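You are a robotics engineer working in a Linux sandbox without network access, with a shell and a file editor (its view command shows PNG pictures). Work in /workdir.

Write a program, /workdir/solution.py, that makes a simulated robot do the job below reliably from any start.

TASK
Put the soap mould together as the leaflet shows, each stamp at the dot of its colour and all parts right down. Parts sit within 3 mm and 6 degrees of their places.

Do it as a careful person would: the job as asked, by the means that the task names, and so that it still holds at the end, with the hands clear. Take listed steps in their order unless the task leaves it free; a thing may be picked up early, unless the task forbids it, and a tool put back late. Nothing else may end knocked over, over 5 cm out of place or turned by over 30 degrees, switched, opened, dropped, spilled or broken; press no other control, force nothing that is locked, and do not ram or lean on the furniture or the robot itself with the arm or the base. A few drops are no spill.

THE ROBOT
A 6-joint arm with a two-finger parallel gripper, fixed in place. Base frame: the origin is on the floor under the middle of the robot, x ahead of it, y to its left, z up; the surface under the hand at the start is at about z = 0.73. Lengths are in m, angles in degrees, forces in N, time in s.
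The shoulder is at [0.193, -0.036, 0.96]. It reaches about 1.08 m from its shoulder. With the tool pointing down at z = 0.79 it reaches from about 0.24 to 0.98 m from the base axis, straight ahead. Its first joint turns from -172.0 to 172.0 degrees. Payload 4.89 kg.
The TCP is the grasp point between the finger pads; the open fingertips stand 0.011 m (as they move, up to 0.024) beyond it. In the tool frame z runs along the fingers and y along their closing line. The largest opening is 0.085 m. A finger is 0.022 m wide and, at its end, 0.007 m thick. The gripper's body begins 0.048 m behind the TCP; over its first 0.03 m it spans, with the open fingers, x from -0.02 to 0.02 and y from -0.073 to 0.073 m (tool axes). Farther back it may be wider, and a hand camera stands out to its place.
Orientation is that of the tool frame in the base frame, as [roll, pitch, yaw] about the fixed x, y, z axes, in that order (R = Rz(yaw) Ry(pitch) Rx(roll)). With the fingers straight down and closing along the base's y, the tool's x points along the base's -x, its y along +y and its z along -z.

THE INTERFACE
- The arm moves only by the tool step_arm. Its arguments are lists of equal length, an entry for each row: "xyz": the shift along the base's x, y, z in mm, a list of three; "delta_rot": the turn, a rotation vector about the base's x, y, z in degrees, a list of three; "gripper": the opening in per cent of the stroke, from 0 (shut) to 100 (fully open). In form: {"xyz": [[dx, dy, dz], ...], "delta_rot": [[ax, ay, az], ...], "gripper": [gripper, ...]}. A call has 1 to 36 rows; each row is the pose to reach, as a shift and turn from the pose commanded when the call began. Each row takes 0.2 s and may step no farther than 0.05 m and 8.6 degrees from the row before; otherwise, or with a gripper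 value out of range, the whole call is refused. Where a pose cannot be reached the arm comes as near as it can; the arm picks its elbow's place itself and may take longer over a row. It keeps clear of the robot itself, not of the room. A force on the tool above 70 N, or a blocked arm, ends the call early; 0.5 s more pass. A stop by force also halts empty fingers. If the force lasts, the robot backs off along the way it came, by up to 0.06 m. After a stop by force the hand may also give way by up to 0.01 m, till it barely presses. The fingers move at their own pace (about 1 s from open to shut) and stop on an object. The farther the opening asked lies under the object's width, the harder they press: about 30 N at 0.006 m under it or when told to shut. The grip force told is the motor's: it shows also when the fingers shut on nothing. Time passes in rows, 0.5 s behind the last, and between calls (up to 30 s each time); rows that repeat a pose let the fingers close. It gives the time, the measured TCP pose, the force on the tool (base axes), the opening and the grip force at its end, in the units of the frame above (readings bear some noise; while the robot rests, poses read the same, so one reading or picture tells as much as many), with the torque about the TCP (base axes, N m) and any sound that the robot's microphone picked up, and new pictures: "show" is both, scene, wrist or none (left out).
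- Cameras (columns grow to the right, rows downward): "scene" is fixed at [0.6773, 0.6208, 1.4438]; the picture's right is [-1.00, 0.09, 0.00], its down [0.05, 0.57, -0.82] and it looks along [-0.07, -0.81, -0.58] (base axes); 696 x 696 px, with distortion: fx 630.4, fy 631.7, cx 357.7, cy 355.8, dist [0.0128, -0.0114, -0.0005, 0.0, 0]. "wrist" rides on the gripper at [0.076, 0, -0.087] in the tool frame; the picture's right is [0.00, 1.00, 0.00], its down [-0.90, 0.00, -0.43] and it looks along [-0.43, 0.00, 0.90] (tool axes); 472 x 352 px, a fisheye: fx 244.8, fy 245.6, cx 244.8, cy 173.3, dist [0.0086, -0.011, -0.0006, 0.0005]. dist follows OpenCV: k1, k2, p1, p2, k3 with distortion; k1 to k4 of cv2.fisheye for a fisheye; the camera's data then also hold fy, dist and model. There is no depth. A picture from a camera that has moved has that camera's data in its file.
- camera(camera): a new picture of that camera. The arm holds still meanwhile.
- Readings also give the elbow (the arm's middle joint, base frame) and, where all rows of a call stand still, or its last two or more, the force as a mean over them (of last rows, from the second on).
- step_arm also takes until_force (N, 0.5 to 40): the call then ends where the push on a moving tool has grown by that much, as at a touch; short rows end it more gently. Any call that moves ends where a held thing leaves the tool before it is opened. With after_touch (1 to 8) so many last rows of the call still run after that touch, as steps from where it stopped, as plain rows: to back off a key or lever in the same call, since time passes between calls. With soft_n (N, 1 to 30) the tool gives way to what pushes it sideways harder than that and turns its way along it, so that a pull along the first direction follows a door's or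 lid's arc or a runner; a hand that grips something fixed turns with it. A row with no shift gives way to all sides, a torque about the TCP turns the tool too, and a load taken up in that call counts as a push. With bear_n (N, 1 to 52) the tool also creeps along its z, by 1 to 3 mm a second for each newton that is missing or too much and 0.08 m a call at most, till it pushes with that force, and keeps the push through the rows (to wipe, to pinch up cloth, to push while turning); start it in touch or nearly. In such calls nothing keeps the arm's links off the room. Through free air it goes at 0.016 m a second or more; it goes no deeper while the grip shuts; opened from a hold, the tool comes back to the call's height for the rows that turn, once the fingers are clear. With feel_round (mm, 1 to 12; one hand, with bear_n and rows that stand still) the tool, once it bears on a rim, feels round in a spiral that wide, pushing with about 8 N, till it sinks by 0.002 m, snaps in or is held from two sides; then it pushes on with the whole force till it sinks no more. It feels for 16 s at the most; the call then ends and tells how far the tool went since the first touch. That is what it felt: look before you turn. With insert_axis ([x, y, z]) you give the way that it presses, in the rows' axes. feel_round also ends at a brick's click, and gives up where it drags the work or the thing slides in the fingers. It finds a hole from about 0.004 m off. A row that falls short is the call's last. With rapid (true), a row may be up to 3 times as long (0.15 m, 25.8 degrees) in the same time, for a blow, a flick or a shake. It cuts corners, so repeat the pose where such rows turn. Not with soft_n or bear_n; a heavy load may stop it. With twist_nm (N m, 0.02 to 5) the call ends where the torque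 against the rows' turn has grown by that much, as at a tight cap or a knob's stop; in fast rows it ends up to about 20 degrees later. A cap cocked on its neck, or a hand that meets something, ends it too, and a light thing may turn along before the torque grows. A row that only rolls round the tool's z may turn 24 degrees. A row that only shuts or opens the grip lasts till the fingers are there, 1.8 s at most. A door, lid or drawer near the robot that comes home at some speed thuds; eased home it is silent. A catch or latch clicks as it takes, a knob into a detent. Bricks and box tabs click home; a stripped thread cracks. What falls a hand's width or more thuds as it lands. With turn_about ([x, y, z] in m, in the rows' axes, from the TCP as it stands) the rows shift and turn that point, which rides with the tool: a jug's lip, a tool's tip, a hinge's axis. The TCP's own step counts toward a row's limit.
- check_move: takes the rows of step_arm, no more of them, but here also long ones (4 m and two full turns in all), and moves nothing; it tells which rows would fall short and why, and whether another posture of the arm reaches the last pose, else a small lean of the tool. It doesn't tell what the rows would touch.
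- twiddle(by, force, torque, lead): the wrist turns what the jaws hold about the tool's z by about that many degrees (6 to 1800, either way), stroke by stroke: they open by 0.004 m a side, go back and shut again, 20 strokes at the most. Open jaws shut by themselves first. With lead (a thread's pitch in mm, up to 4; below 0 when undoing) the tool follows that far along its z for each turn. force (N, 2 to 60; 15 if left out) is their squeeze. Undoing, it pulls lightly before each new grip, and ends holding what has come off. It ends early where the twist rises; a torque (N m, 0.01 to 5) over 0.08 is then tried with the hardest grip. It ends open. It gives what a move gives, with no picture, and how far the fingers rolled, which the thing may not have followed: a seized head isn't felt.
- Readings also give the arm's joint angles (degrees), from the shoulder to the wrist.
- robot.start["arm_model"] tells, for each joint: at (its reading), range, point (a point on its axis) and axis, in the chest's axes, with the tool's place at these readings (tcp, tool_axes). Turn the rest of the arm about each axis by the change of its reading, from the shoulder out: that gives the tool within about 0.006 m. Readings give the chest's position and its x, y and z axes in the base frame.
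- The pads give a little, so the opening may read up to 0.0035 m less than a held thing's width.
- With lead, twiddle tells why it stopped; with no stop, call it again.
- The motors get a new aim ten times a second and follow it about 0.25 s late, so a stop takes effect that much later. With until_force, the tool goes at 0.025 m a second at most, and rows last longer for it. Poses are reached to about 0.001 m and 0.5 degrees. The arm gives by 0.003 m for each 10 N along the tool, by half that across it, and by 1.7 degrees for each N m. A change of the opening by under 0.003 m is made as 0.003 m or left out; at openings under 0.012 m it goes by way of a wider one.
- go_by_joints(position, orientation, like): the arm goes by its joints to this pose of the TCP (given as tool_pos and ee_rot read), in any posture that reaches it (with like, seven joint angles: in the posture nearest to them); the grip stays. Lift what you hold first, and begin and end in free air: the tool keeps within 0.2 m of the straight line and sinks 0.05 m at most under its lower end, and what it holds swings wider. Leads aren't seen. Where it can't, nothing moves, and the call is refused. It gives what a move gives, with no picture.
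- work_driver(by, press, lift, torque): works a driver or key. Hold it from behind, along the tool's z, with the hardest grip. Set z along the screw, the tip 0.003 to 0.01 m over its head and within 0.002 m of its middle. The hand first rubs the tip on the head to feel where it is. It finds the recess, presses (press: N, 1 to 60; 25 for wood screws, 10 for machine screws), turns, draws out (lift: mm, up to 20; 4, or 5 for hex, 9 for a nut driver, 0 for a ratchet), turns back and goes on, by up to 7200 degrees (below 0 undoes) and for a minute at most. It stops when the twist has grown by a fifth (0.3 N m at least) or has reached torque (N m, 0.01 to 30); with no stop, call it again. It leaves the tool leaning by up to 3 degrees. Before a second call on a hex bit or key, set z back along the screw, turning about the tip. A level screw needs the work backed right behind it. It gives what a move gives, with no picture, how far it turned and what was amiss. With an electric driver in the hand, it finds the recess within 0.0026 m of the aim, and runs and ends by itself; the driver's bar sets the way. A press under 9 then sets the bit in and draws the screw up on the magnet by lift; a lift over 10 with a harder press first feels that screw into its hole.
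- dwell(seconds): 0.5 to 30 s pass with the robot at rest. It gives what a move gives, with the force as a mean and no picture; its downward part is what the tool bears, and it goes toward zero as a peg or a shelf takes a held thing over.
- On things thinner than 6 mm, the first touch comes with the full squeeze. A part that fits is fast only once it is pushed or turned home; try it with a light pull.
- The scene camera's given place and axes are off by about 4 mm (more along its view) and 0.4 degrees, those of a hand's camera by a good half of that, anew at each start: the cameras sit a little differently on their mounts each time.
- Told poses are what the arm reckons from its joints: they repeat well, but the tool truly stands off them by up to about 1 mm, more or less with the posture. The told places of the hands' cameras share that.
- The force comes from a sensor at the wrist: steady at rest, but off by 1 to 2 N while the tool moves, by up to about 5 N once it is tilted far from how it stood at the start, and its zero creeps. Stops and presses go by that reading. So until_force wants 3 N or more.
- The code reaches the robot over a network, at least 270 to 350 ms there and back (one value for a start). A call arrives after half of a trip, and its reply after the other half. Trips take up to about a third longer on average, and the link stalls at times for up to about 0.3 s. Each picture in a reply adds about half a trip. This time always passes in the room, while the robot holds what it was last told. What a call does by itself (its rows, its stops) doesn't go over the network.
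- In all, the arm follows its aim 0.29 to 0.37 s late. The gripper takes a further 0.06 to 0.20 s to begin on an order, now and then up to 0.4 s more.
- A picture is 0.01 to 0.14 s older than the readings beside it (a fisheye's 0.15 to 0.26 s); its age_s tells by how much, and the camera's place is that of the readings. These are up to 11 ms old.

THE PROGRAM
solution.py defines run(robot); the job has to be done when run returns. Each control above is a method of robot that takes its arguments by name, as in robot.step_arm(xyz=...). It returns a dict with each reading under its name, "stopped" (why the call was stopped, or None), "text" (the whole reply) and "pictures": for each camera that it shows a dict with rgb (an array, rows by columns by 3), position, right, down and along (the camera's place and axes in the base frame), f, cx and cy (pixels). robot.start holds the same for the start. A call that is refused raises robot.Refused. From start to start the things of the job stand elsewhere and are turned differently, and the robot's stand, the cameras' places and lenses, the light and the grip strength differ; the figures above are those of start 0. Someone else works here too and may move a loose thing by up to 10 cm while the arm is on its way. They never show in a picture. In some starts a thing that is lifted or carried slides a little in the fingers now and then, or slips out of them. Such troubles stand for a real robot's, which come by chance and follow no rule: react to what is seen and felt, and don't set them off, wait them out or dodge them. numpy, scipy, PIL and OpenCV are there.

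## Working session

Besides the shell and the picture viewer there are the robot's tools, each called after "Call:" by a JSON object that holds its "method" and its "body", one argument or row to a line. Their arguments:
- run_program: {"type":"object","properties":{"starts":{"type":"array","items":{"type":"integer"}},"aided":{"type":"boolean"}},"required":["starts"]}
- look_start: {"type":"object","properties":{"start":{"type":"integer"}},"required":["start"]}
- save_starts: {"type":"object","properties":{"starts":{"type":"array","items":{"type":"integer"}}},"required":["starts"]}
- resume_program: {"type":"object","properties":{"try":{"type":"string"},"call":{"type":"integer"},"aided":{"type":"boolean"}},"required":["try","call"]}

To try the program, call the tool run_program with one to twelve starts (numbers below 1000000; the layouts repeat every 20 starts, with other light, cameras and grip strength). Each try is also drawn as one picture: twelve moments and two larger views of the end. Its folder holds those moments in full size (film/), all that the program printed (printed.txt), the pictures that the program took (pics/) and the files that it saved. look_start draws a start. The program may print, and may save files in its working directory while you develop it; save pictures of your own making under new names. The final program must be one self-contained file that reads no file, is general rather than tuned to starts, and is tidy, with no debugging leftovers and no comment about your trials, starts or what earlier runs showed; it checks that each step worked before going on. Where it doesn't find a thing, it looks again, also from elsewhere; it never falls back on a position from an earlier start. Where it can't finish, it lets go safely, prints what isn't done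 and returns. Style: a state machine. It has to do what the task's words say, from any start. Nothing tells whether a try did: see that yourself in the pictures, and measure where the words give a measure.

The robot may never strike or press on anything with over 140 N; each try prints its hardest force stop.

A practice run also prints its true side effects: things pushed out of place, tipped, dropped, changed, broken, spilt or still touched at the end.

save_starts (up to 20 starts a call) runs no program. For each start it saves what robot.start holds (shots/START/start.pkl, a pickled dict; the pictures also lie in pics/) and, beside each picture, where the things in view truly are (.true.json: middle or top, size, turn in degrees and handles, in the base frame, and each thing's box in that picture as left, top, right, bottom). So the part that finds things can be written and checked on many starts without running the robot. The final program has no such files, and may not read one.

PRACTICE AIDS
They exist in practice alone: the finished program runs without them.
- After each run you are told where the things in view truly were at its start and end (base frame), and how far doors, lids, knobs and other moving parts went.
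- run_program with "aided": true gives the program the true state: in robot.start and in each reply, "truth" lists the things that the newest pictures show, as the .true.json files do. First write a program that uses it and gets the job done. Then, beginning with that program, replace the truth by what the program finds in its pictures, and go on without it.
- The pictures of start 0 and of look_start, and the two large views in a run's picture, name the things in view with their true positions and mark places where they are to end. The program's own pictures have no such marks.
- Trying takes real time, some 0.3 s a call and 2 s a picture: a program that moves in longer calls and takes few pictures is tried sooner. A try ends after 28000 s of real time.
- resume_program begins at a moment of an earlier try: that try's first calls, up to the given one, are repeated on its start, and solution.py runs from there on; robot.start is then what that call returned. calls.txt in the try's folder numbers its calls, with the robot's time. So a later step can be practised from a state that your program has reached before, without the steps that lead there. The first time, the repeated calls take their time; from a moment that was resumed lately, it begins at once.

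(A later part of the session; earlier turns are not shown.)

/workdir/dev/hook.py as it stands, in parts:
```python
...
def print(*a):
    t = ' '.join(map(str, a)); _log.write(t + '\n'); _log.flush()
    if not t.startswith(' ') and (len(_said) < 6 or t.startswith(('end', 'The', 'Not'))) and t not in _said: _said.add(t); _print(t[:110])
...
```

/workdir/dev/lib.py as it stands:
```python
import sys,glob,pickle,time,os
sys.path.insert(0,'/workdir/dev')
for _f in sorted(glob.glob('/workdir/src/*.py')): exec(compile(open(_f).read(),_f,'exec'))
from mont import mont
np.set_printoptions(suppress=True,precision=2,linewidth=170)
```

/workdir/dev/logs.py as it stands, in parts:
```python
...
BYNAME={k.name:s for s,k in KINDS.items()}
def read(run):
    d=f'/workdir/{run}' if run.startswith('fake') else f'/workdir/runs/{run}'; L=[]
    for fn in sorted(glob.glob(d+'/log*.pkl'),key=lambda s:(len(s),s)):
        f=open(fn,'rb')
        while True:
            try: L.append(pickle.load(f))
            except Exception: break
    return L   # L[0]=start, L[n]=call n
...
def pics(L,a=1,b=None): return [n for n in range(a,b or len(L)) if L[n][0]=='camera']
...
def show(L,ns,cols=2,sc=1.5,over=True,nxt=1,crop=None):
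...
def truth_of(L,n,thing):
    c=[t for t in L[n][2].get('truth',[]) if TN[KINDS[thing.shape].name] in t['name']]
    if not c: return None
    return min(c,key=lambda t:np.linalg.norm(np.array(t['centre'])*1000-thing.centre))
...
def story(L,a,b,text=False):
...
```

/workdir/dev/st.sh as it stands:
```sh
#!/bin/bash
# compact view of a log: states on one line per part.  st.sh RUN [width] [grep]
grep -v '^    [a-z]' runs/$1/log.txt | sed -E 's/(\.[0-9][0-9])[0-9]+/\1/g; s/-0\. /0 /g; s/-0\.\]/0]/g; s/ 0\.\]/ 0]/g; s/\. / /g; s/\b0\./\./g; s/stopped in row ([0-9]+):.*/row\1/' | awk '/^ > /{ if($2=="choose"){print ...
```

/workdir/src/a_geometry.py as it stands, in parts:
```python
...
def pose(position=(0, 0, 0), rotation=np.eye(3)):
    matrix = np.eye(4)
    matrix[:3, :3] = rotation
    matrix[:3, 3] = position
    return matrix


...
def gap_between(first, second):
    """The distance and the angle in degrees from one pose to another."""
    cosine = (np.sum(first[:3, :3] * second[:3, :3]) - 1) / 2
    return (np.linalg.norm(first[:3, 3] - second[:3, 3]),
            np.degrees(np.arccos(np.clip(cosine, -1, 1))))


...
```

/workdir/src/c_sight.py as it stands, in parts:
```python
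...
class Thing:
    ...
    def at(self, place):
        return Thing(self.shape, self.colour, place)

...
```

View /workdir/dev/a.png

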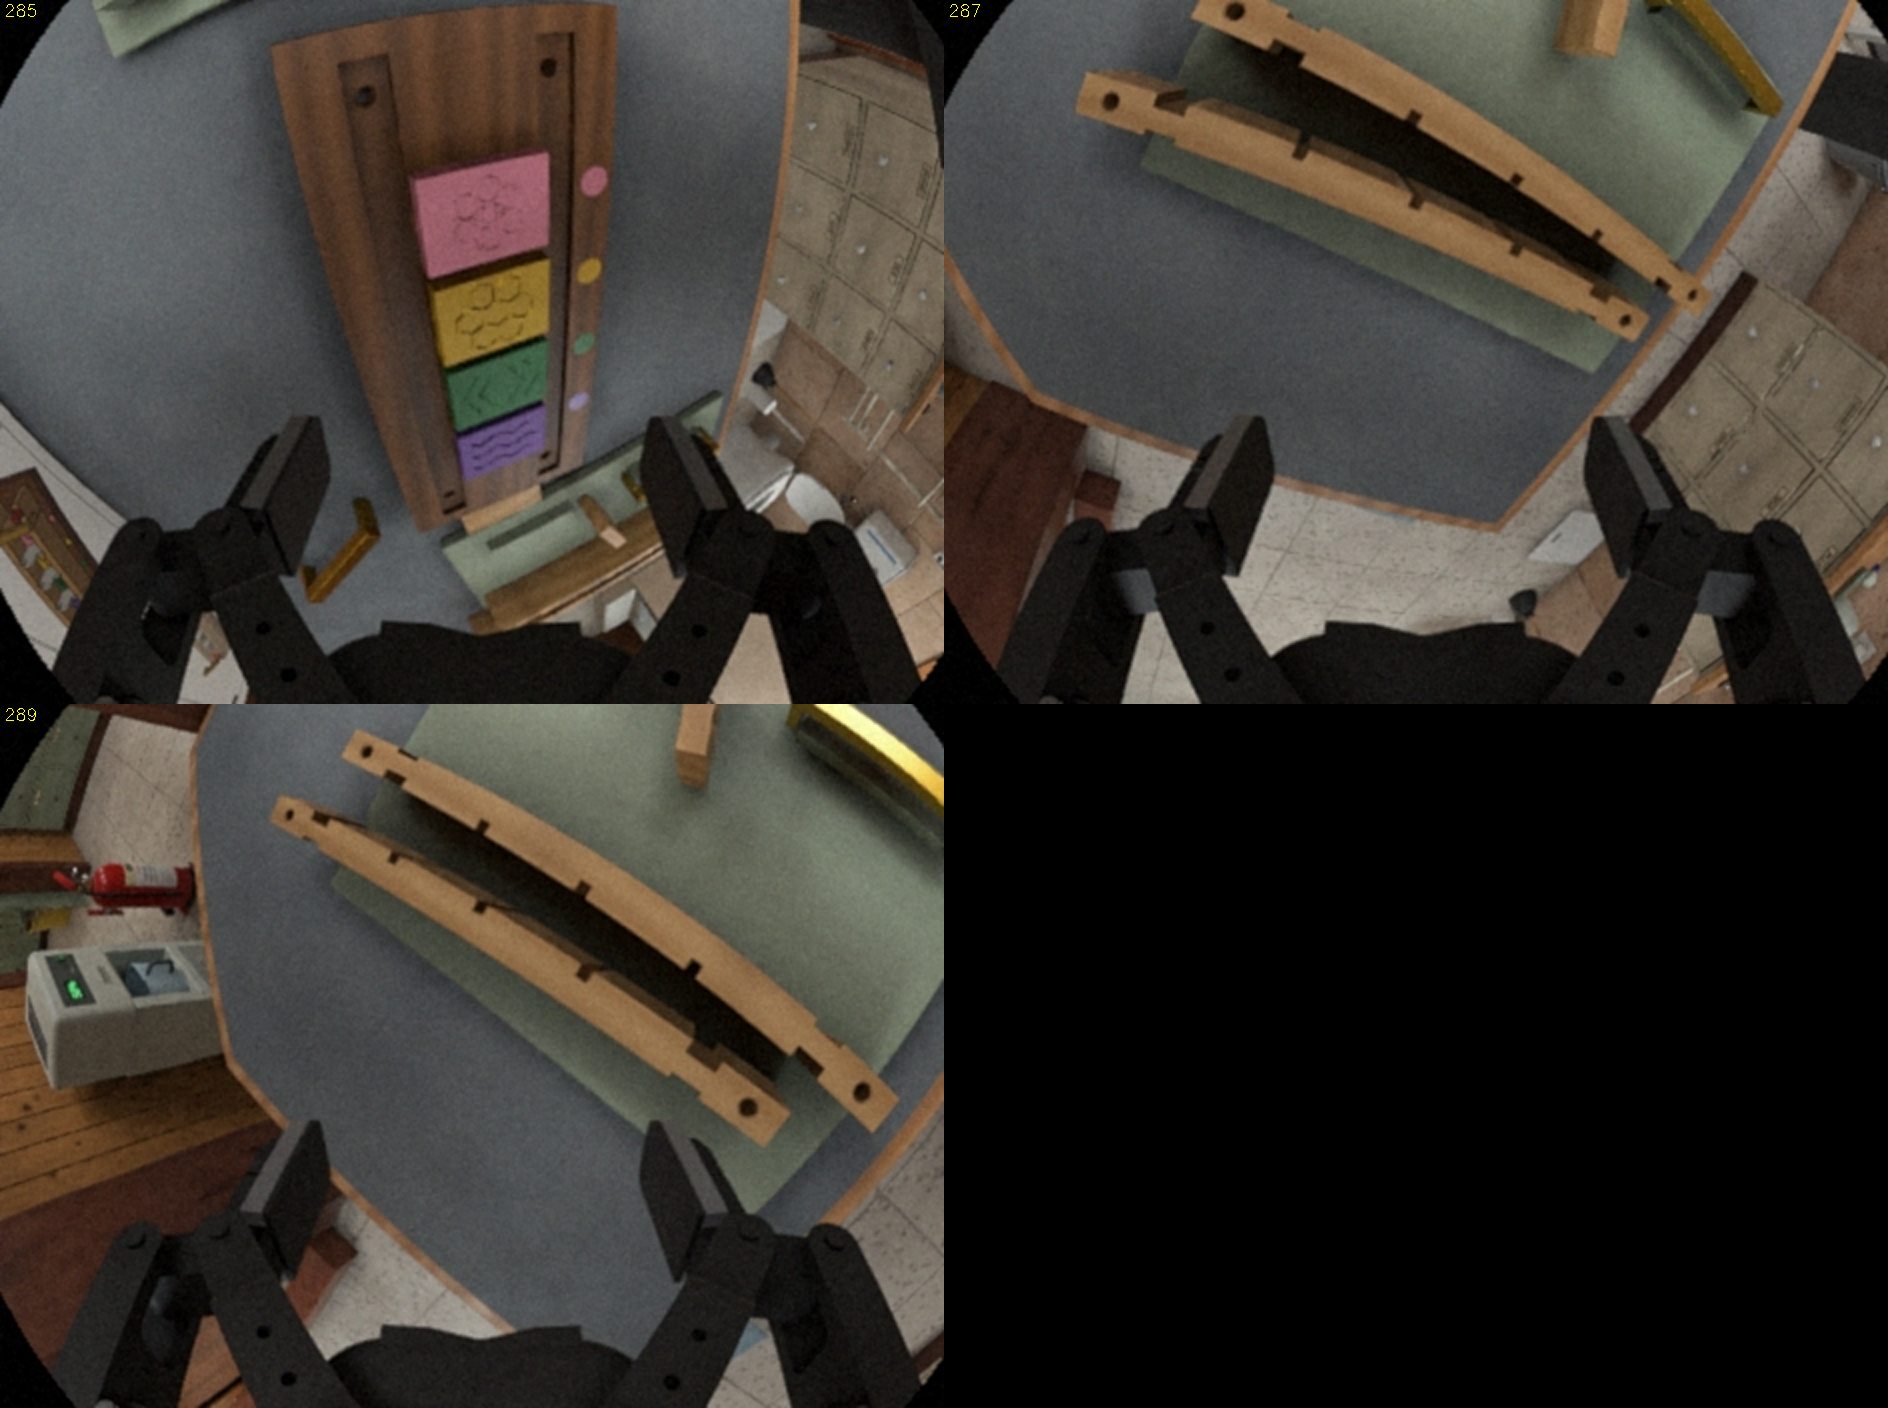

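```bash
cd /workdir && dev/st.sh 015_start35 1100 | cut -c1-1100 | sed -n 1,200p | awk 'NR>5' | head -c 24000
```

```text
[choo 163] costs [.5 1.1][insp 163]long w inspect .77 [916 -102 765.] [0 0 1.] plan .5 seat lean [0 0] [pick 167] near [.89 .84] near [.76 .67] grip 16.0 16.1 [-.1 .1 0 .2 .2 -.2][lift 174][carr 176] HELD .77 [0 .2 0 0 -.2 .1] h .33[line 179] h .84 bed .88 [.3 .1 0] h .84 bed .9 [0 -.1 0][inse 183] h .82 bed .88 [-.1 .3 0] in 3.4 [.2 -.5 .1] held .83 [.1 0 -.7 0 .1 0] h .74 bed .86 [.1 -.2 0] in .2 [-.2 .1 -.4][veri 191] bed .79 [-.1 -.1 .1] sits .83 [.42 0 .14] rival .85 [.5 .6 .24] col .82
[choo 198] costs [1.2][insp 198]long w inspect .7 [986 -9 762.] [.06 .07 1] plan 1.2 seat lean [12 15.] [pick 202] near [.83 .94] near [.48 .84] grip 16.0 16.1 [-.6 -.4 .7 .4 .1 0][lift 210][carr 212] HELD .73 [.1 .2 .6 .1 .5 .2] h .15[line 215] held .79 [-.1 0 -.9 0 -.6 0] h .76 bed .85 [.5 .4 -.2] held .83 [-.1 0 -.9 0 -.4 0] h .8 bed .79 [-.3 0 0][inse 219] held .83 [0 0 -.6 0 -.3 0] h .8 bed .72 [0 -.6 -.1] in 1.8 [-.2 -.4 0] HELD .8 [-.1 -.1 -.6 -.1 .2 -.2] h .42 bed .72 [-.2 0 0] in .7 [.8 .4 -.1][veri 227] bed .72 [0 .1 .1] sits .71 [.53 0 .09] rival .86 [.66 -.85 .11] col .71
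[choo 234] costs [2.3 2.3 2.2 2.7][insp 234]pin  POOR .36 inspect .59 [498 -697 778.] [0 0 1.] plan 2.4 seat lean [0 0] [pick 242] near [.48 1] near [.45 1] grip 16.8 16.7 [-.1 -.2 .3 -.1 -.1 -.1][lift 248][carr 250] h .84[line 252] held .62 [0 0 0 0 .2 0] h .61 bed .77 [-.3 -.3 0] held .74 [0 0 0 0 0 0] h .73 bed .76 [0 -.1 .1][inse 256] in -.9 [-.3 .1 -.1][veri 261] bed .77 [-.1 .2 0] sits .63 [.18 0 0] rival .68 [.1 -.7 .17] col .98
[choo 267] costs [2.3 2.3 2.7][insp 267]pin  inspect .66 [536 -659 779.] [0 0 1.] plan 2.3 seat lean [0 0] [pick 271] near [.44 1] near [.54 .96] grip 16.8 16.7 [-.7 .1 .4 0 .1 0][lift 278][carr 280] held .66 [0 0 .1 0 -.3 0] h .64[line 282] held .7 [0 0 0 0 .1 0] h .7 bed .82 [.2 .1 -.1] held .78 [0 0 0 0 .3 0] h .78 bed .81 [.2 -.2 0][inse 286] in -.6 [-.2 .4 -.3][veri 291] bed .76 [-.3 0 -.1] sits .59 [.38 0 0] rival .65 [.86 .22 .06] col .94
[choo 297] costs [2.3 2.7][insp 297]pin  inspect .61 [574 -621 778.] [0 0 1.] plan 2.4 seat lean [0 0] [pick 301] near [.46 1] near [.47 .98] grip 16.8 16.7 [-.7 .1 .3 .1 -.1 -.3][lift 308][carr 310] held .78 [0 0 .2 0 .1 0] h .74[line 312] held .67 [0 0 0 0 .2 0] h .68 bed .76 [.1 0 .1] held .56 [0 0 0 0 .3 0] h .55 bed .76 [.2 .3 0][inse 316] in -.6 [-.6 1.2 0][veri 321] bed .75 [.2 .1 -.1] sits .62 [.54 0 0] rival .76 [.85 -.82 .07] col .98
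[choo 327] costs [2.8][insp 327]pin  inspect .71 [612 -583 778.] [0 0 1.] plan 2.3 seat lean [0 0] [pick 331] near [.56 .97] near [.33 .96] grip 16.8 16.7 [-.4 .6 -.2 0 .1 .1][lift 338][carr 340] held .71 [0 0 .3 0 -.4 0] h .67[line 342] held .69 [0 0 0 0 .1 0] h .68 bed .73 [-.3 0 0] held .74 [0 0 .1 0 .4 0] h .72 bed .71 [-.6 .2 0][inse 346] in -.8 [.2 .2 .3][veri 351] bed .72 [.5 0 -.1] sits .65 [.04 0 0] rival .73 [.36 -.95 .25] col .97
[choo 357] costs [.1 15.9][insp 357]short w inspect .76 [896 -213 762.] [0 0 1.] plan .1 seat lean [0 0] [pick 361] near [.9 .9] near [.77 .65] grip 12.0 12.1 [.1 .4 -.4 -.1 -.3 0][lift 368][carr 370] held .64 [0 .1 .1 0 0 0] h .58[line 372] h .89 bed .75 [-.4 -.2 .1] h .9 bed .75 [0 .5 0][inse 376] h .9 bed .74 [.2 -.1 -.1] in 37.5 [-.5 .1 .3] in .1 [1.1 -.7 -.3][veri 384] bed .74 [-.2 .3 0] sits .87 [.92 0 .21] rival .91 [1.02 .54 .29] col .81
[choo 391] costs [17.6][insp 391]short w inspect .62 [732 -183 736.] [-1 0 0] plan 17.2 TABLE lean [30 60.] [pick 399] near [.81 .94] near [.83 .78] grip 40.0 40.0 [.4 .1 .1 -.1 -.3 -.2][lift 407][carr 409] held .68 [.1 0 .1 0 -.2 0] h .64[set_ 412] held .8 [.3 0 -.2 0 .3 0] h .75 down -.1 set_down: stopped while drawing back (out of reach)[reco 417][surv 418] bed .75 [.3 0 .1] found 2 17
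[choo 444] costs [7.3][insp 444]short w POOR .33 inspect .35 [612 -186 762.] [0 -1 0] plan 7.6 TABLE lean [45 45.] [pick 452] near [.71 .69] near [.67 .78] grip 12.0 12.1 [0 .2 -.1 -.1 0 .1][lift 459][carr 461] HELD .71 [.2 .2 0 0 .1 .1] h .41[set_ 464] h .83 down .2[insp 469]short w inspect .81 [514 -294 750.] [0 0 1.] plan .4 seat lean [0 0] [pick 475] near [.91 .92] near [.87 .71] grip 12.0 12.1 [0 .4 -.8 .2 .2 .4][lift 483][carr 485] held .82 [0 .1 0 0 0 0] h .73[line 487] held .74 [0 0 .2 0 .6 0] h .7 bed .77 [-.1 .2 0] held .74 [0 0 .5 0 .1 0] h .69 bed .76 [.2 0 -.1][inse 491] in .2 [.4 -.7 -.2][veri 496] bed .78 [.1 -.3 .1] sits .9 [.67 0 .22] rival .92 [.83 -.11 .24] col .55
[choo 503] costs [.1 .1 .1][insp 503]divider  inspect .88 [545 -537 770.] [0 0 1.] plan .1 seat lean [0 0] [pick 507] near [.82 1] near [.78 1] grip 4.0 4.0 [-.1 -.4 .3 -.1 -.3 .2][lift 514][carr 516] HELD .53 [0 0 4 0 -11 0] h .39[line 518] held .73 [-.4 0 2 0 4.9 0] h .73 bed .67 [-.2 .2 -.1] held .7 [0 0 0 0 4.9 0] h .61 bed .73 [-.2 -.1 0][inse 522] held .79 [-1.2 0 5.9 0 10.9 0] h .72 bed .74 [.3 .2 0] in 30.5 [.4 -1.1 0] HELD .69 [0 0 .1 0 10.8 0] h .56 bed .73 [-.3 -.7 0] in 34.7 [-.3 -4.5 -.3] in 4.8 [0 -.5 .2][veri 533] bed .51 [.1 .3 -.1] sits .48 [.12 0 0] rival .55 [.67 11.2 .3] col .29 verify: the divider may not sit right[insp 540]divider  bed .53 [-.1 -.2 .1] sits .27 [.06 0 .12] rival .42 [.43 7.01 .45] col .06 POOR .01 inspect .71 [751 -739 763.] [.36 -.27 -.89] inspect: the divider has been moved[reco 548][surv 548] bed .55 [.2 .1 0] seat long wall [2.59 1.28 .54] .69 seat pin [3.41 .76 .14] .72 the pin may not sit right seat pin [3.48 .05 .16] .75 the pin may not sit right found 2 17
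[choo 572] costs [-97.7 -97.6][insp 572]pin  bed .52 [-.1 .2 .1] sits .28 [.02 0 0] rival .44 [.33 20.3 .01] col .79 inspect .39 [812 -312 782.] [0 0 1.] sits .29 [.03 0 0] rival .48 [3.5 6.31 .03] col .76 plan 2.4 seat lean [0 0] [pick 576] near [.29 .89] near [.36 1] grip 16.8 17.2 [.1 -.3 2 -.2 0 0][lift 583][carr 585] held .67 [0 0 .4 0 -.1 0] h .63[line 587] h .83 bed .77 [.1 -.3 -.2] held .76 [-.1 0 .3 0 -.5 0] h .72 bed .75 [-.2 .1 0][inse 591] held .79 [0 0 .1 0 -.4 0] h .78 bed .75 [.1 0 0] in 53.7 [-.1 -.2 .2] in -.4 [-1 -.4 -.5][veri 599] bed .77 [-.2 -.1 0] sits .68 [.38 0 0] rival .76 [.43 -.61 .04] col .97
[choo 605] costs [-97.7][insp 605]pin  bed .75 [-.1 .1 0] sits .76 [.2 0 0] rival .79 [.33 -.14 .04] col .96
[choo 609] costs [.1 .1 99][insp 609]divider  inspect .84 [499 -583 769.] [0 0 1.] plan .1 seat lean [0 0] [pick 613] near [.77 1] near [.78 .97] grip 4.0 4.0 [-.4 .3 .1 0 0 -.1][lift 620][carr 622] held .51 [0 0 0 0 0 0] h .48[line 624] held .78 [0 0 -.3 0 .1 0] h .74 bed .77 [-.1 .1 .1] line_up: the way down is not free (row5[reco 626][carr 627] h .81[line 629] h .88 bed .77 [-.1 0 0] line_up: the way down is not free (row5[reco 631][carr 632] h .82[set_ 635] held .79 [0 0 11.8 0 -11.3 0] h .68 down -.6[insp 640]divider  inspect .89 [612 -185 758.] [0 0 1.] plan .3 seat lean [0 0] [pick 646] near [.93 .87] near [.9 .97] grip 4.0 4.0 [-.1 .7 -.3 0 -.1 -.3][lift 653][carr 655] HELD .7 [0 .1 4.5 0 -4.4 0] h .52[line 657] held .76 [-.2 .1 2.1 0 -5 0] h .7 bed .78 [.1 .1 0] h .86 bed .76 [0 .1 0][inse 661] held .71 [0 0 -.2 0 -11 0] h .66 bed .77 [0 0 0] in 44.6 [-1.5 -.2 .1] held .74 [0 0 .1 0 .2 0] h .73 bed .79 [-.1 0 -.1] in 44.6 [-1.9 -.6 0] held .74 [0 0 .2 0 .3 0] h .73 bed .71 [.1 .2 .1] in 44.3 [-1.7 -2 -.1] held .73 [-.1 0 1.6 0 -.7 0] h .7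 bed .59 [-.1 -.9 -.2] in 41.6 [-1.7 
[choo 725] costs [.2 99][insp 725]divider  inspect .79 [453 -629 770.] [0 0 1.] plan .2 seat lean [0 0] [pick 729] near [.65 .98] near [.53 1] grip 4.0 4.0 [.7 .5 -.6 -.3 -.3 .7][lift 736][carr 738] held .46 [0 .1 12 0 -11 0] h .38[line 740] held .78 [0 0 2.6 0 4.3 0] h .75 bed .75 [.4 .4 0] held .78 [-.1 0 5.7 0 -5.3 0] h .72 bed .73 [-.5 0 0][inse 744] HELD .78 [0 0 .1 0 4.8 0] h .64 bed .74 [-.2 -.1 0] in 37.7 [.6 -1.6 0] held .79 [0 0 0 0 -5.1 0] h .74 bed .56 [-.3 .1 .1] in 24.3 [-.1 -.8 -.5] HELD .82 [.2 0 2.2 0 -.2 0] h .68 bed .52 [0 .1 0] in 19.9 [0 -.2 0] HELD .77 [0 0 -.1 0 11 0] h .62 bed .5 [0 0 .1] in 20.1 [.2 -7.4 .1][veri 758] bed .43 [.3 -.1 0] sits .37 [.29 0 .04] rival .47 [.77 4.68 1.21] col .63 verify: the divider may not sit right[insp 764]divider  bed .44 [0 -.3 -.1] sits .27 [.15 0 .22] rival .4 [.51 2.63 1.09] col .84 inspect .71 [692 -358 789.] [-.03 0 1] sits .27 [.15 0 .22] rival .86 [3.18 9.02 4.63] col .84 plan .4 seat lean [2 0] [pick 768] near [.79 .88] near [.84 .85] grip 4.0 4.0 [.2 .3 -.4 -.2 -.2 .1][lift 774][carr 776] held .58 [0 0 -.1 0 .1 0] h .
[choo 834] costs [-97.7 -97.5][insp 834]pin  bed .45 [-.4 -1.1 -.6] sits .19 [.06 0 0] rival .33 [1.01 -.12 .05] col .0 POOR .0 inspect .0 [810 -312 775.] [0 0 1.] sits .21 [.1 0 0] rival .33 [2.01 .11 .02] col .0 inspect: the pin is not where it was[reco 842][surv 842] bed .54 [.2 .8 .6] seat long wall None .13 found 2 16
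[choo 866] costs [-97.4][insp 866]pin  bed .51 [-.1 .4 0] sits .24 [.03 0 0] rival .32 [.53 5.35 .03] col .02 POOR .0 inspect .0 [619 -465 785.] [0 0 1.] sits .25 [.05 0 0] rival .31 [2.96 9.97 0] col .0 inspect: the pin is not where it was[reco 874][surv 874] bed .5 [.2 -.3 0] seat long wall None .12 seat long wall [4.66 .32 .15] .66 the long wall may not sit right found 2 15
[choo 898] costs [-96.5][insp 898]long w bed .55 [-.1 .4 0] sits .27 [.32 0 .14] rival .37 [.69 5.39 .16] col .59 inspect .36 [668 -332 769.] [0 .11 .99] sits .27 [.32 0 .14] rival .79 [2.34 .41 6.28] col .59 plan 3.5 seat lean [16 15.] [pick 902] near [.26 .88] near [.92 .76] grip 16.0 16.1 [.6 -.3 .2 0 0 .3][lift 908][carr 910] HELD .85 [.1 .3 .3 .1 .2 .3] h .15[line 913] HELD .87 [.1 0 .6 0 4.1 -.1] h .4 bed .44 [.4 -.4 -.3] line_up: the way down is not free (row4[reco 915][carr 916] HELD .78 [0 0 0 0 3.4 0] h .27 carry: touched something on the way down (row3[reco 919][carr 920] h .83 route [704.96 -303.93 884.13] [637.21 -164.37 840.88] 10 20.00 94 93 [] [59 60 61] [-44 34 89 126 67 -83 -12 54 66 63 136 -26.] carry: no free way[reco 921][carr 921] h .99 route [704.97 -303.94 884.02] [637.21 -164.37 840.88] 10 20.00 94 93 [] [59 60 61] [-44 34 89 126 67 -83 -12 54 66 63 136 -26.] carry: no free way[reco 922][carr 922] h .98[set_ 925] held .82 [.4 0 -.1 0 .3 0] h .79 down .9[insp 930]long w inspect .56 [514 -293 868.] [1 0 0] plan 8.2 seat lean [60 30.] [pick 936] near [.24 .18] p
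[choo 967] costs [-1][insp 967]green s bed .53 [-.2 .3 -.1] sits .52 [.24 0 .11] rival .54 [.65 -.13 .16] col .76
[choo 971] costs [15.2][insp 971]long w inspect .73 [747 -428 751.] [0 .92 -.4] plan 15.2 TABLE lean [37 60.] [pick 979] near [.73 .93] near [.71 .85] grip 45.0 44.9 [.2 .5 .1 .1 -.1 .2][lift 987][carr 989] HELD .88 [-.1 .3 .1 .1 0 .3] h .52[set_ 992] h .82 down .1[insp 997]long w POOR .44 inspect .58 [612 -185 869.] [-1 0 0] plan 4.7 seat lean [60 30.] [pick 1006] near [.8 .95] near [.83 .79] grip 16.0 16.1 [-.2 -.1 .2 0 0 -.1][lift 1013][carr 1015] held .75 [.1 .1 .1 0 -.1 0] h .65 carry: touched something on the way down (row3[reco 1018][carr 1019] held .76 [-.1 0 .1 0 0 0] h .75 carry: touched something on the way down (row3[reco 1022][carr 1023] h .92[set_ 1026] h .83 down .9[insp 1031]long w POOR .35 inspect .46 [612 -184 868.] [-1 0 0] plan 5.0 seat lean [60 30.] [pick 1040] near [.8 .78] near [.83 .73] grip 16.0 16.1 [-.4 -.2 .7 -.4 .2 0][lift 1046][carr 1048] HELD .72 [0 .2 0 -.1 .3 .2] h .34 carry: touched something on the way down (row3[reco 1051][carr 1052] held .77 [-3.1 -.1 5.1 0 3.4 0] h .74 carry: touched something on the way down (row3[reco 1055][carr 1056] h .95[set
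```

```bash
cd /workdir && cat > /tmp/a.py <<'E'
exec(open('dev/logs.py').read())
L=read('015_start35')
story(L,511,541)
show(L,[n for n in pics(L,512,541)][:9],cols=3,sc=1.35,over=False)
E
python3 /tmp/a.py
```

```text
511 pick pic est [ 544.8 -537.2  770.2] tilt 0.0 yaw -135 | true-est [ 0.2  0.2 -0.2] tilt 0 yaw -135.0
512 pick 12 [  0.6   0.6 -44.5] {'until_force': 5.0} -> [  0.8   1.4 -44.7] F [-0.3, 0.2, -0.3] op 20.5 
513 pick pic est [ 544.8 -537.2  770.2] tilt 0.0 yaw -135 | true-est [ 0.2  0.2 -0.2] tilt 0 yaw -135.0
514 pick 2 [0. 0. 0.]  -> [-0.2  0.2 -0.1] F [-0.4, -0.9, -0.2] op 4.0 
515 lift 7 [ 0. -0. 35.] {'until_force': 20} -> [ 0.1 -0.1 35.1] F [-0.5, -0.1, -1.1] op 4.0 
516 lift 3 [ 0.  0. 51.]  -> [ 0.2  0.5 51.3] F [-0.5, -0.1, -1.1] op 4.0 
517 carr pic est [ 545.5 -536.5  852.5] tilt 11.3 yaw -135 | true-est [-0.5  0.5  3.5] tilt 0 yaw -135.0
518 carr 7 [112.2 141.2  -2.8]  -> [113.  141.7  -2.4] F [-0.1, -0.4, 0.0] op 4.0 
519 line pic est [ 655.  -392.5  850.4] tilt 0.6 yaw -140 | true-est [-0.  -0.5  3.6] tilt 11 yaw -140.0
520 line 5 [ -0.2   0.2 -21.1] {'until_force': 5.0} -> [  0.3   0.5 -21.6] F [-0.5, -0.5, -0.1] op 4.0 
521 line pic est [ 655.  -392.2  828.6] tilt 0.2 yaw -140 | true-est [-0.  -0.8  3.4] tilt 11 yaw -140.0
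522 line 2 [-0.2  0.1 -4.9] {'until_force': 5.0} -> [ 0.1  0.  -4.4] F [-0.6, -0.2, 0.4] op 4.0 
523 inse 2 [-0.3  0.1 -1. ]  -> [-1.   0.6 -0.8] F [0.0, -0.2, 0.2] op 4.0 
524 inse 36 [ -0.    0.  -35.5] {'until_force': 5.0} -> [  0.    0.  -12.9] F [-0.1, -0.4, 1.1] op 4.0 stopped in row 17: the fo
525 inse pic est [ 653.9 -391.8  810.3] tilt 0.3 yaw -140 | true-est [ 0.1 -0.2  3.7] tilt 11 yaw -140.0
526 inse 36 [ 0.9 -0.3 -3. ]  -> [ 2.6 -0.3 -1.5] F [1.8, 0.3, 4.6] op 4.0 
527 inse 33 [ -0.    0.  -32.9] {'until_force': 5.0} -> [ 0.  -0.6 -1.1] F [-0.3, -0.3, -0.1] op 4.0 stopped in row 6: the for
528 inse pic est [ 655.4 -392.5  807.8] tilt 11.2 yaw -140 | true-est [ 1.6 -0.5  4.2] tilt 15 yaw -140.0
529 inse 36 [-3.   3.1 -2.4]  -> [-3.1  3.7  0.5] F [-1.6, -0.7, 4.9] op 4.0 
530 inse 1 [-0.5  0.1 -2.9]  -> [ 0.1  0.  -0.5] F [2.1, -0.4, 8.3] op 4.0 
531 inse 32 [ -0.    0.  -31.4] {'until_force': 5.0} -> [ -1.1   0.7 -22.6] F [-0.5, 0.1, 0.4] op 4.0 stopped in row 22: the fo
532 inse 2 [0. 0. 0.]  -> [0.1 0.  0. ] F [-0.4, -0.2, -0.2] op 9.9 
533 inse 4 [ 0.1 -0.1 45. ]  -> [-0.2  0.2 44.9] F [-0.7, 0.0, -0.7] op 9.9 
534 veri pic est [ 653.9 -391.6  784.6] tilt 0.3 yaw -140 | true-est [ 2.1 -2.4  9.4] tilt 40 yaw -140.0
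535 veri 1 [ 0.  -0.   1.7]  -> [0.2 0.4 2.1] F [-0.4, -0.1, -1.0] op 9.9 
536 veri 2 [0. 0. 0.]  -> [ 0.  -0.1  0. ] F [-0.2, 0.1, -1.0] op 84.7 
537 veri 2 [ 24.5 -40.7  35.3]  -> [ 23.9 -41.   35.3] F [-0.7, 0.4, -0.8] op 85.1 
538 veri pic est [ 653.9 -391.6  784.6] tilt 0.3 yaw -140 | true-est [ 2.1 -2.4  9.4] tilt 40 yaw -140.0
539 veri 17 [17.4 15.5 -0.1]  -> [18.2 15.5 -0.2] F [-0.2, -0.6, 0.1] op 84.7 
540 veri pic est [ 653.9 -391.8  791.2] tilt 0.3 yaw -140 | true-est [ 2.1 -2.2  2.8] tilt 40 yaw -140.0
```

View /workdir/dev/a.png

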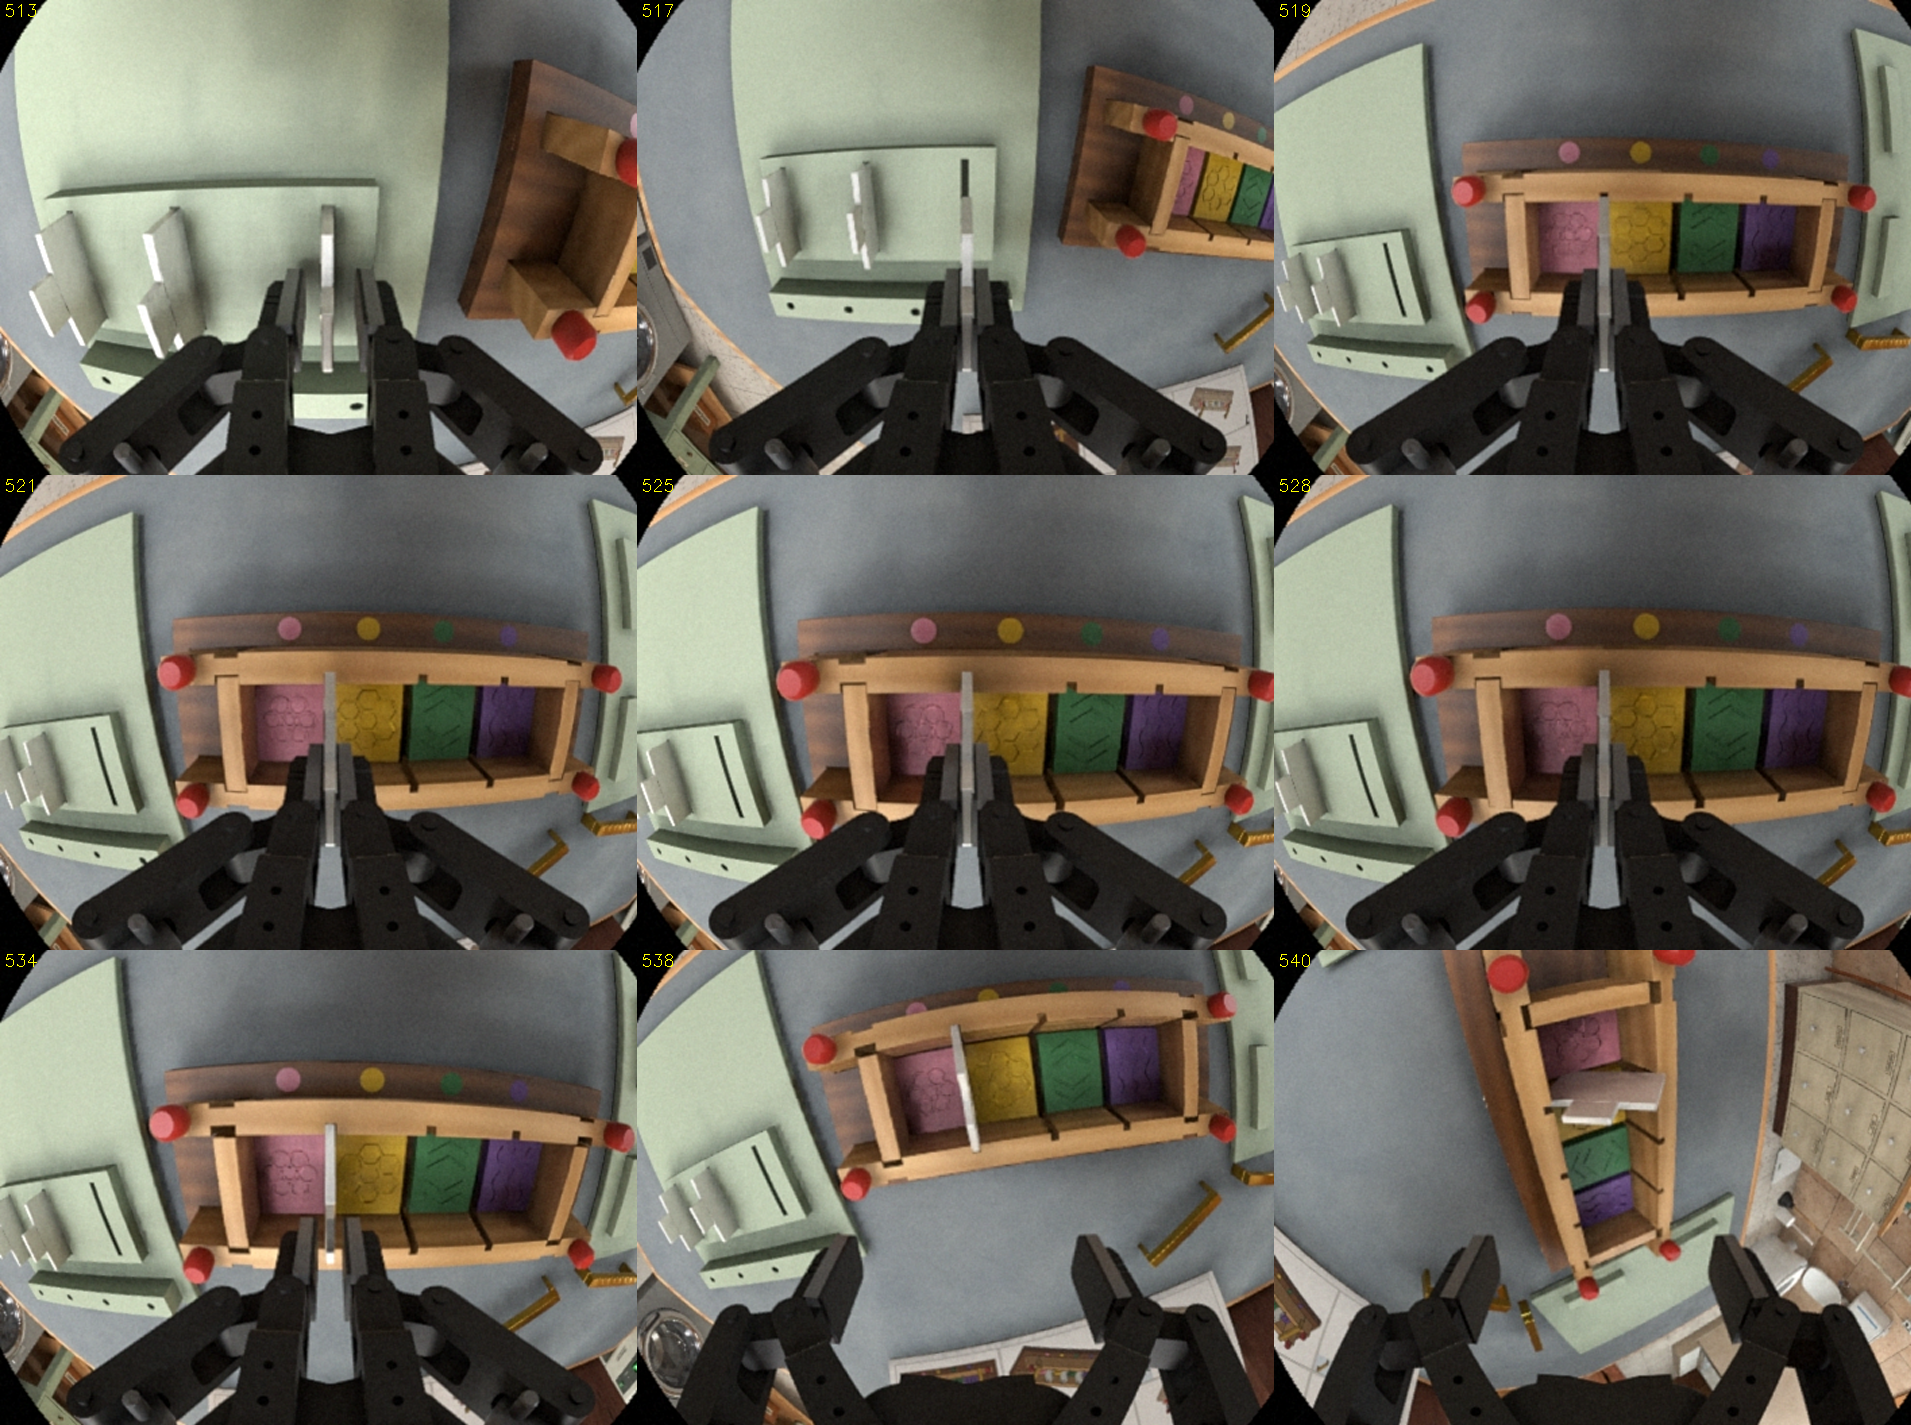

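```bash
cd /workdir && cat > dev/t_slide.py <<'E'
exec(open('dev/logs.py').read())
import sys
for run in sys.argv[1:]:
    L=read(run); ep=None; eps=[]
    for n in range(1,len(L)-1):
        name,k,o,snap=L[n]
        if snap['held'] is None:
            ep=None; continue
        if ep is None:
            r=[r for r in snap['things'] if r[3]][0]; m=max(pics(L,max(1,n-4),n),default=None)
            if m is None: continue
            th=Thing(BYNAME[r[0]],r[1],snap['tool']@snap['held']); t0=truth_of(L,m,th)
            ep=dict(name=r[0],held=snap['held'],th=th,rows=[],n=n,t=L[n-1][2].get('clock'),err=(np.array(t0['centre'])*1000-th.centre)@snap['tool'][:3,:3] if t0 else np.zeros(3)); eps.append(ep)
        if name=='camera':
            P=ep['th'].at(snap['tool']@ep['held']); t=truth_of(L,n,P)
            if not t: continue
            d=(np.array(t['centre'])*1000-P.centre)@snap['tool'][:3,:3]-ep['err']
            nx=L[n+1][3]['held']; E=P.at(snap['tool']@nx) if nx is not None else P
            tl=lambda T:np.degrees(np.arccos(np.clip(T.pose[2,2],-1,1)))
            ep['rows'].append((n,snap['state'][:2],d,t['tilt']-tl(P),np.linalg.norm(E.centre-P.centre),gap_between(E.pose,P.pose)[1]))
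    for ep in eps:
        rows=[r for r in ep['rows'] if r[1] in('ca','li','se')][:3]
        if not rows: continue
        real=max(np.linalg.norm(r[2]) for r in rows)>2 or max(abs(r[3]) for r in rows)>2.5; est=max(r[4] for r in rows)>2 or max(r[5] for r in rows)>2.5
        print(run[-7:],ep['n'],ep['name'][:6],'REAL' if real else 'none','EST' if est else '-',' | '.join(f"{r[1]} {r[2].round().astype(int)} {r[3]:.0f}° e{r[4]:.0f},{r[5]:.0f}°" for r in rows) if real or est else '')
E
python3 dev/t_slide.py 015_start{31,32,33,35,37} > /tmp/s1.txt & python3 dev/t_slide.py 015_start{38,39,43,46,49} > /tmp/s2.txt; wait; cat /tmp/s1.txt /tmp/s2.txt | awk '{print $3,$4,$5}' | sort | uniq -c; cat /tmp/s1.txt /tmp/s2.txt | grep -v 'none -' | sed 's/  */ /g; s/\[ /[/g'
```

```text
     16 divide none -
      7 divide none EST
     10 long w REAL
     25 long w none
     18 pin REAL -
     15 pin none -
     20 short none -
      4 short none EST
      1 stamp REAL -
      3 stamp REAL EST
     37 stamp none -
      5 stamp none EST
      2 yoke REAL -
      2 yoke REAL EST
      9 yoke none -
      4 yoke none EST
start31 76 stamp none EST ca [0 0 0] -0° e0,0° | li [0 0 0] -0° e1,4° | li [0 0 0] -0° e1,4°
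start31 173 long w REAL EST ca [0 1 0] -0° e3,2° | li [0 1 0] 0° e3,2° | li [0 1 5] -0° e5,0°
start31 329 long w REAL - ca [0 0 1] -0° e0,0° | li [2 0 1] 1° e1,2° | li [3 0 1] -1° e1,2°
start31 370 pin REAL - ca [0 0 85] -0° e0,0° | li [167 229 103] -0° e0,0° | li [168 228 82] -0° e0,0°
start31 401 pin REAL - ca [1 1 85] -0° e0,0° | li [-162 184 102] -0° e0,0° | li [-160 184 82] -0° e0,0°
start31 733 yoke none EST ca [0 0 0] -0° e1,0° | li [0 0 1] -0° e11,4° | li [0 0 1] -0° e11,4°
start32 109 stamp REAL - ca [0 0 0] 3° e0,0° | li [-1 0 0] 14° e0,0° | li [0 -1 0] 14° e0,0°
start32 360 pin REAL - ca [0 0 84] -0° e0,0° | li [-113 -215 104] -0° e0,0° | li [-114 -215 83] -0° e0,0°
start32 418 pin REAL - ca [8 -13 84] -0° e0,0° | li [130 -13 103] -0° e0,0° | li [129 -12 83] -0° e0,0°
start32 515 short none EST ca [0 0 -1] -0° e2,2° | se [0 0 0] -1° e2,2°
start35 249 pin REAL - ca [1 1 85] -0° e0,0° | li [-16 45 103] -0° e0,0° | li [-17 43 82] -0° e0,0°
start35 279 pin REAL - ca [0 -1 84] -0° e0,0° | li [206 130 103] -0° e0,0° | li [205 131 82] -0° e0,0°
start35 515 divide none EST ca [1 0 0] -0° e4,11° | li [0 0 0] 0° e4,11° | li [0 0 0] -0° e4,11°
start35 584 pin REAL - ca [2 4 88] -0° e0,0° | li [21 6 84] -0° e0,0° | li [20 6 63] -0° e0,0°
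start35 654 divide none EST ca [0 0 0] -0° e4,4° | li [0 0 0] -0° e4,4° | li [0 -1 0] -0° e4,4°
start35 909 long w REAL EST ca [-1 0 0] 1° e1,0° | li [-1 -1 -3] 3° e3,4° | ca [-2 0 -7] 1° e7,8°
start37 163 stamp none EST ca [0 0 0] -0° e0,0° | li [0 -1 1] 1° e0,0° | li [1 -1 1] -0° e2,4°
start37 232 stamp REAL EST ca [-1 0 2] 3° e0,0° | li [-1 0 2] 4° e0,0° | li [-1 0 2] 4° e3,5°
start37 296 long w none EST ca [1 0 -1] -0° e7,4° | li [1 1 -1] -0° e7,4° | li [1 0 0] -0° e7,4°
start37 355 long w REAL EST ca [0 0 12] 1° e13,0° | li [0 -1 13] 1° e13,0° | li [1 -1 13] 1° e13,0°
start37 392 pin REAL - ca [-1 0 83] -0° e0,0° | li [-290 -30 102] -0° e0,0° | li [-288 -28 82] -0° e0,0°
start37 422 pin REAL - ca [-1 -1 83] -0° e0,0° | li [-28 -45 101] -0° e0,0° | li [-25 -43 81] -0° e0,0°
start37 487 pin REAL - ca [0 2 -1] 1° e0,0° | li [0 1 0] 1° e0,0° | li [1 2 0] 1° e0,0°
start37 632 long w REAL EST ca [0 0 0] 0° e0,0° | li [0 1 1] 6° e1,5° | ca [-1 0 0] 7° e2,12°
start37 672 long w REAL EST ca [0 1 0] 1° e1,1° | li [1 1 -1] 5° e2,5° | ca [3 1 -1] 7° e4,15°
start37 704 long w REAL EST ca [1 0 0] -1° e0,1° | li [0 0 -1] 5° e1,4° | ca [1 0 -2] 7° e1,4°
start38 245 long w REAL EST li [0 7 5] 25° e9,32° | ca [0 8 5] 25° e9,32° | se [0 8 5] -32° e9,32°
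start38 311 pin REAL - ca [0 -1 85] -0° e0,0° | li [205 141 103] -0° e0,0° | li [205 139 83] -0° e0,0°
start38 370 pin REAL - ca [-1 1 84] -0° e0,0° | li [-103 -159 84] -0° e0,0° | li [-103 -159 64] -0° e0,0°
start38 430 short none EST ca [0 -1 0] -0° e4,6° | se [0 1 0] 1° e4,6°
start38 453 short none EST ca [1 0 0] -0° e4,4° | li [1 0 1] -0° e4,4° | li [1 0 0] 0° e4,4°
start38 612 divide none EST ca [0 1 0] -0° e9,11° | li [0 0 0] -0° e9,11° | li [0 0 0] 0° e9,11°
start38 651 yoke none EST ca [1 0 -1] 1° e0,0° | li [1 0 0] 1° e8,5° | li [0 0 0] 0° e8,5°
start38 683 yoke REAL - ca [0 2 0] -0° e0,0° | li [0 3 0] 1° e0,0° | li [0 2 0] 1° e0,0°
start39 112 stamp REAL EST ca [0 0 0] -0° e0,0° | li [0 0 2] 3° e1,3° | li [0 0 2] -2° e2,1°
start39 237 long w REAL EST ca [-1 1 -1] -0° e0,0° | li [-1 0 2] 3° e4,4° | li [-1 0 3] -3° e4,4°
start39 300 pin REAL - ca [0 0 85] -0° e0,0° | li [135 -313 102] -0° e0,0° | li [135 -313 81] -0° e0,0°
start39 330 pin REAL - ca [0 0 85] -0° e0,0° | li [-194 229 104] -0° e0,0° | li [-193 229 83] -0° e0,0°
start39 546 yoke none EST ca [0 0 0] 1° e0,0° | li [0 -1 -1] 1° e3,3° | li [1 -1 0] -0° e1,0°
start43 77 stamp REAL EST ca [0 0 0] -0° e0,0° | li [0 0 3] -0° e3,1° | li [0 0 3] 0° e3,1°
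start43 143 stamp none EST ca [0 0 0] 2° e0,0° | li [0 0 0] 2° e1,3° | li [0 0 0] -2° e1,3°
start43 213 long w REAL EST ca [0 1 0] 1° e0,0° | li [2 1 3] -0° e3,0° | li [1 1 3] 1° e3,0°
start43 248 pin REAL - ca [0 0 84] -0° e0,0° | li [-36 -30 103] -0° e0,0° | li [-34 -28 81] -0° e0,0°
start43 307 pin REAL - ca [0 0 84] -0° e0,0° | li [-31 -88 82] -0° e0,0° | li [-30 -87 61] -0° e0,0°
start43 449 short none EST ca [1 1 -1] -0° e6,6° | se [1 0 -1] -0° e6,6°
start43 503 divide none EST ca [0 1 0] -0° e4,0° | li [0 1 0] -0° e4,0° | li [1 1 0] 0° e4,0°
start43 567 divide none EST ca [0 0 0] -0° e9,0° | li [0 0 0] -0° e9,0° | li [0 0 1] -0° e9,0°
start43 629 yoke none EST ca [-1 1 0] -0° e10,4° | se [-1 1 -1] -0° e10,4°
start43 654 yoke REAL EST ca [0 1 0] 1° e0,0° | li [1 1 0] 1° e5,3° | li [1 1 4] -0° e7,1°
start46 45 stamp none EST ca [0 1 0] -0° e0,0° | li [0 1 0] -0° e1,4° | li [1 1 0] -0° e1,4°
start46 112 stamp none EST ca [0 1 0] 0° e0,0° | li [-1 0 0] -0° e0,0° | li [0 0 0] -0° e1,5°
start49 362 pin REAL - ca [0 0 84] -0° e0,0° | li [-206 -132 103] -0° e0,0° | li [-205 -132 82] -0° e0,0°
start49 421 pin REAL - ca [0 0 84] -0° e0,0° | li [-60 80 103] -0° e0,0° | li [-60 80 83] -0° e0,0°
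start49 578 divide none EST ca [0 0 0] -0° e12,11° | li [-1 -1 0] 0° e12,11° | li [-1 -1 0] 0° e12,11°
start49 611 divide none EST ca [0 0 0] -0° e9,11° | li [0 0 0] 0° e9,11° | li [0 0 0] 0° e9,11°
start49 674 yoke REAL EST ca [1 0 0] 0° e0,0° | se [1 0 4] -0° e3,12° | ca [1 0 4] 0° e3,12°
start49 753 yoke REAL - ca [0 -2 0] 0° e0,0° | li [0 -3 0] 1° e0,0° | li [0 -3 0] 1° e0,0°
```

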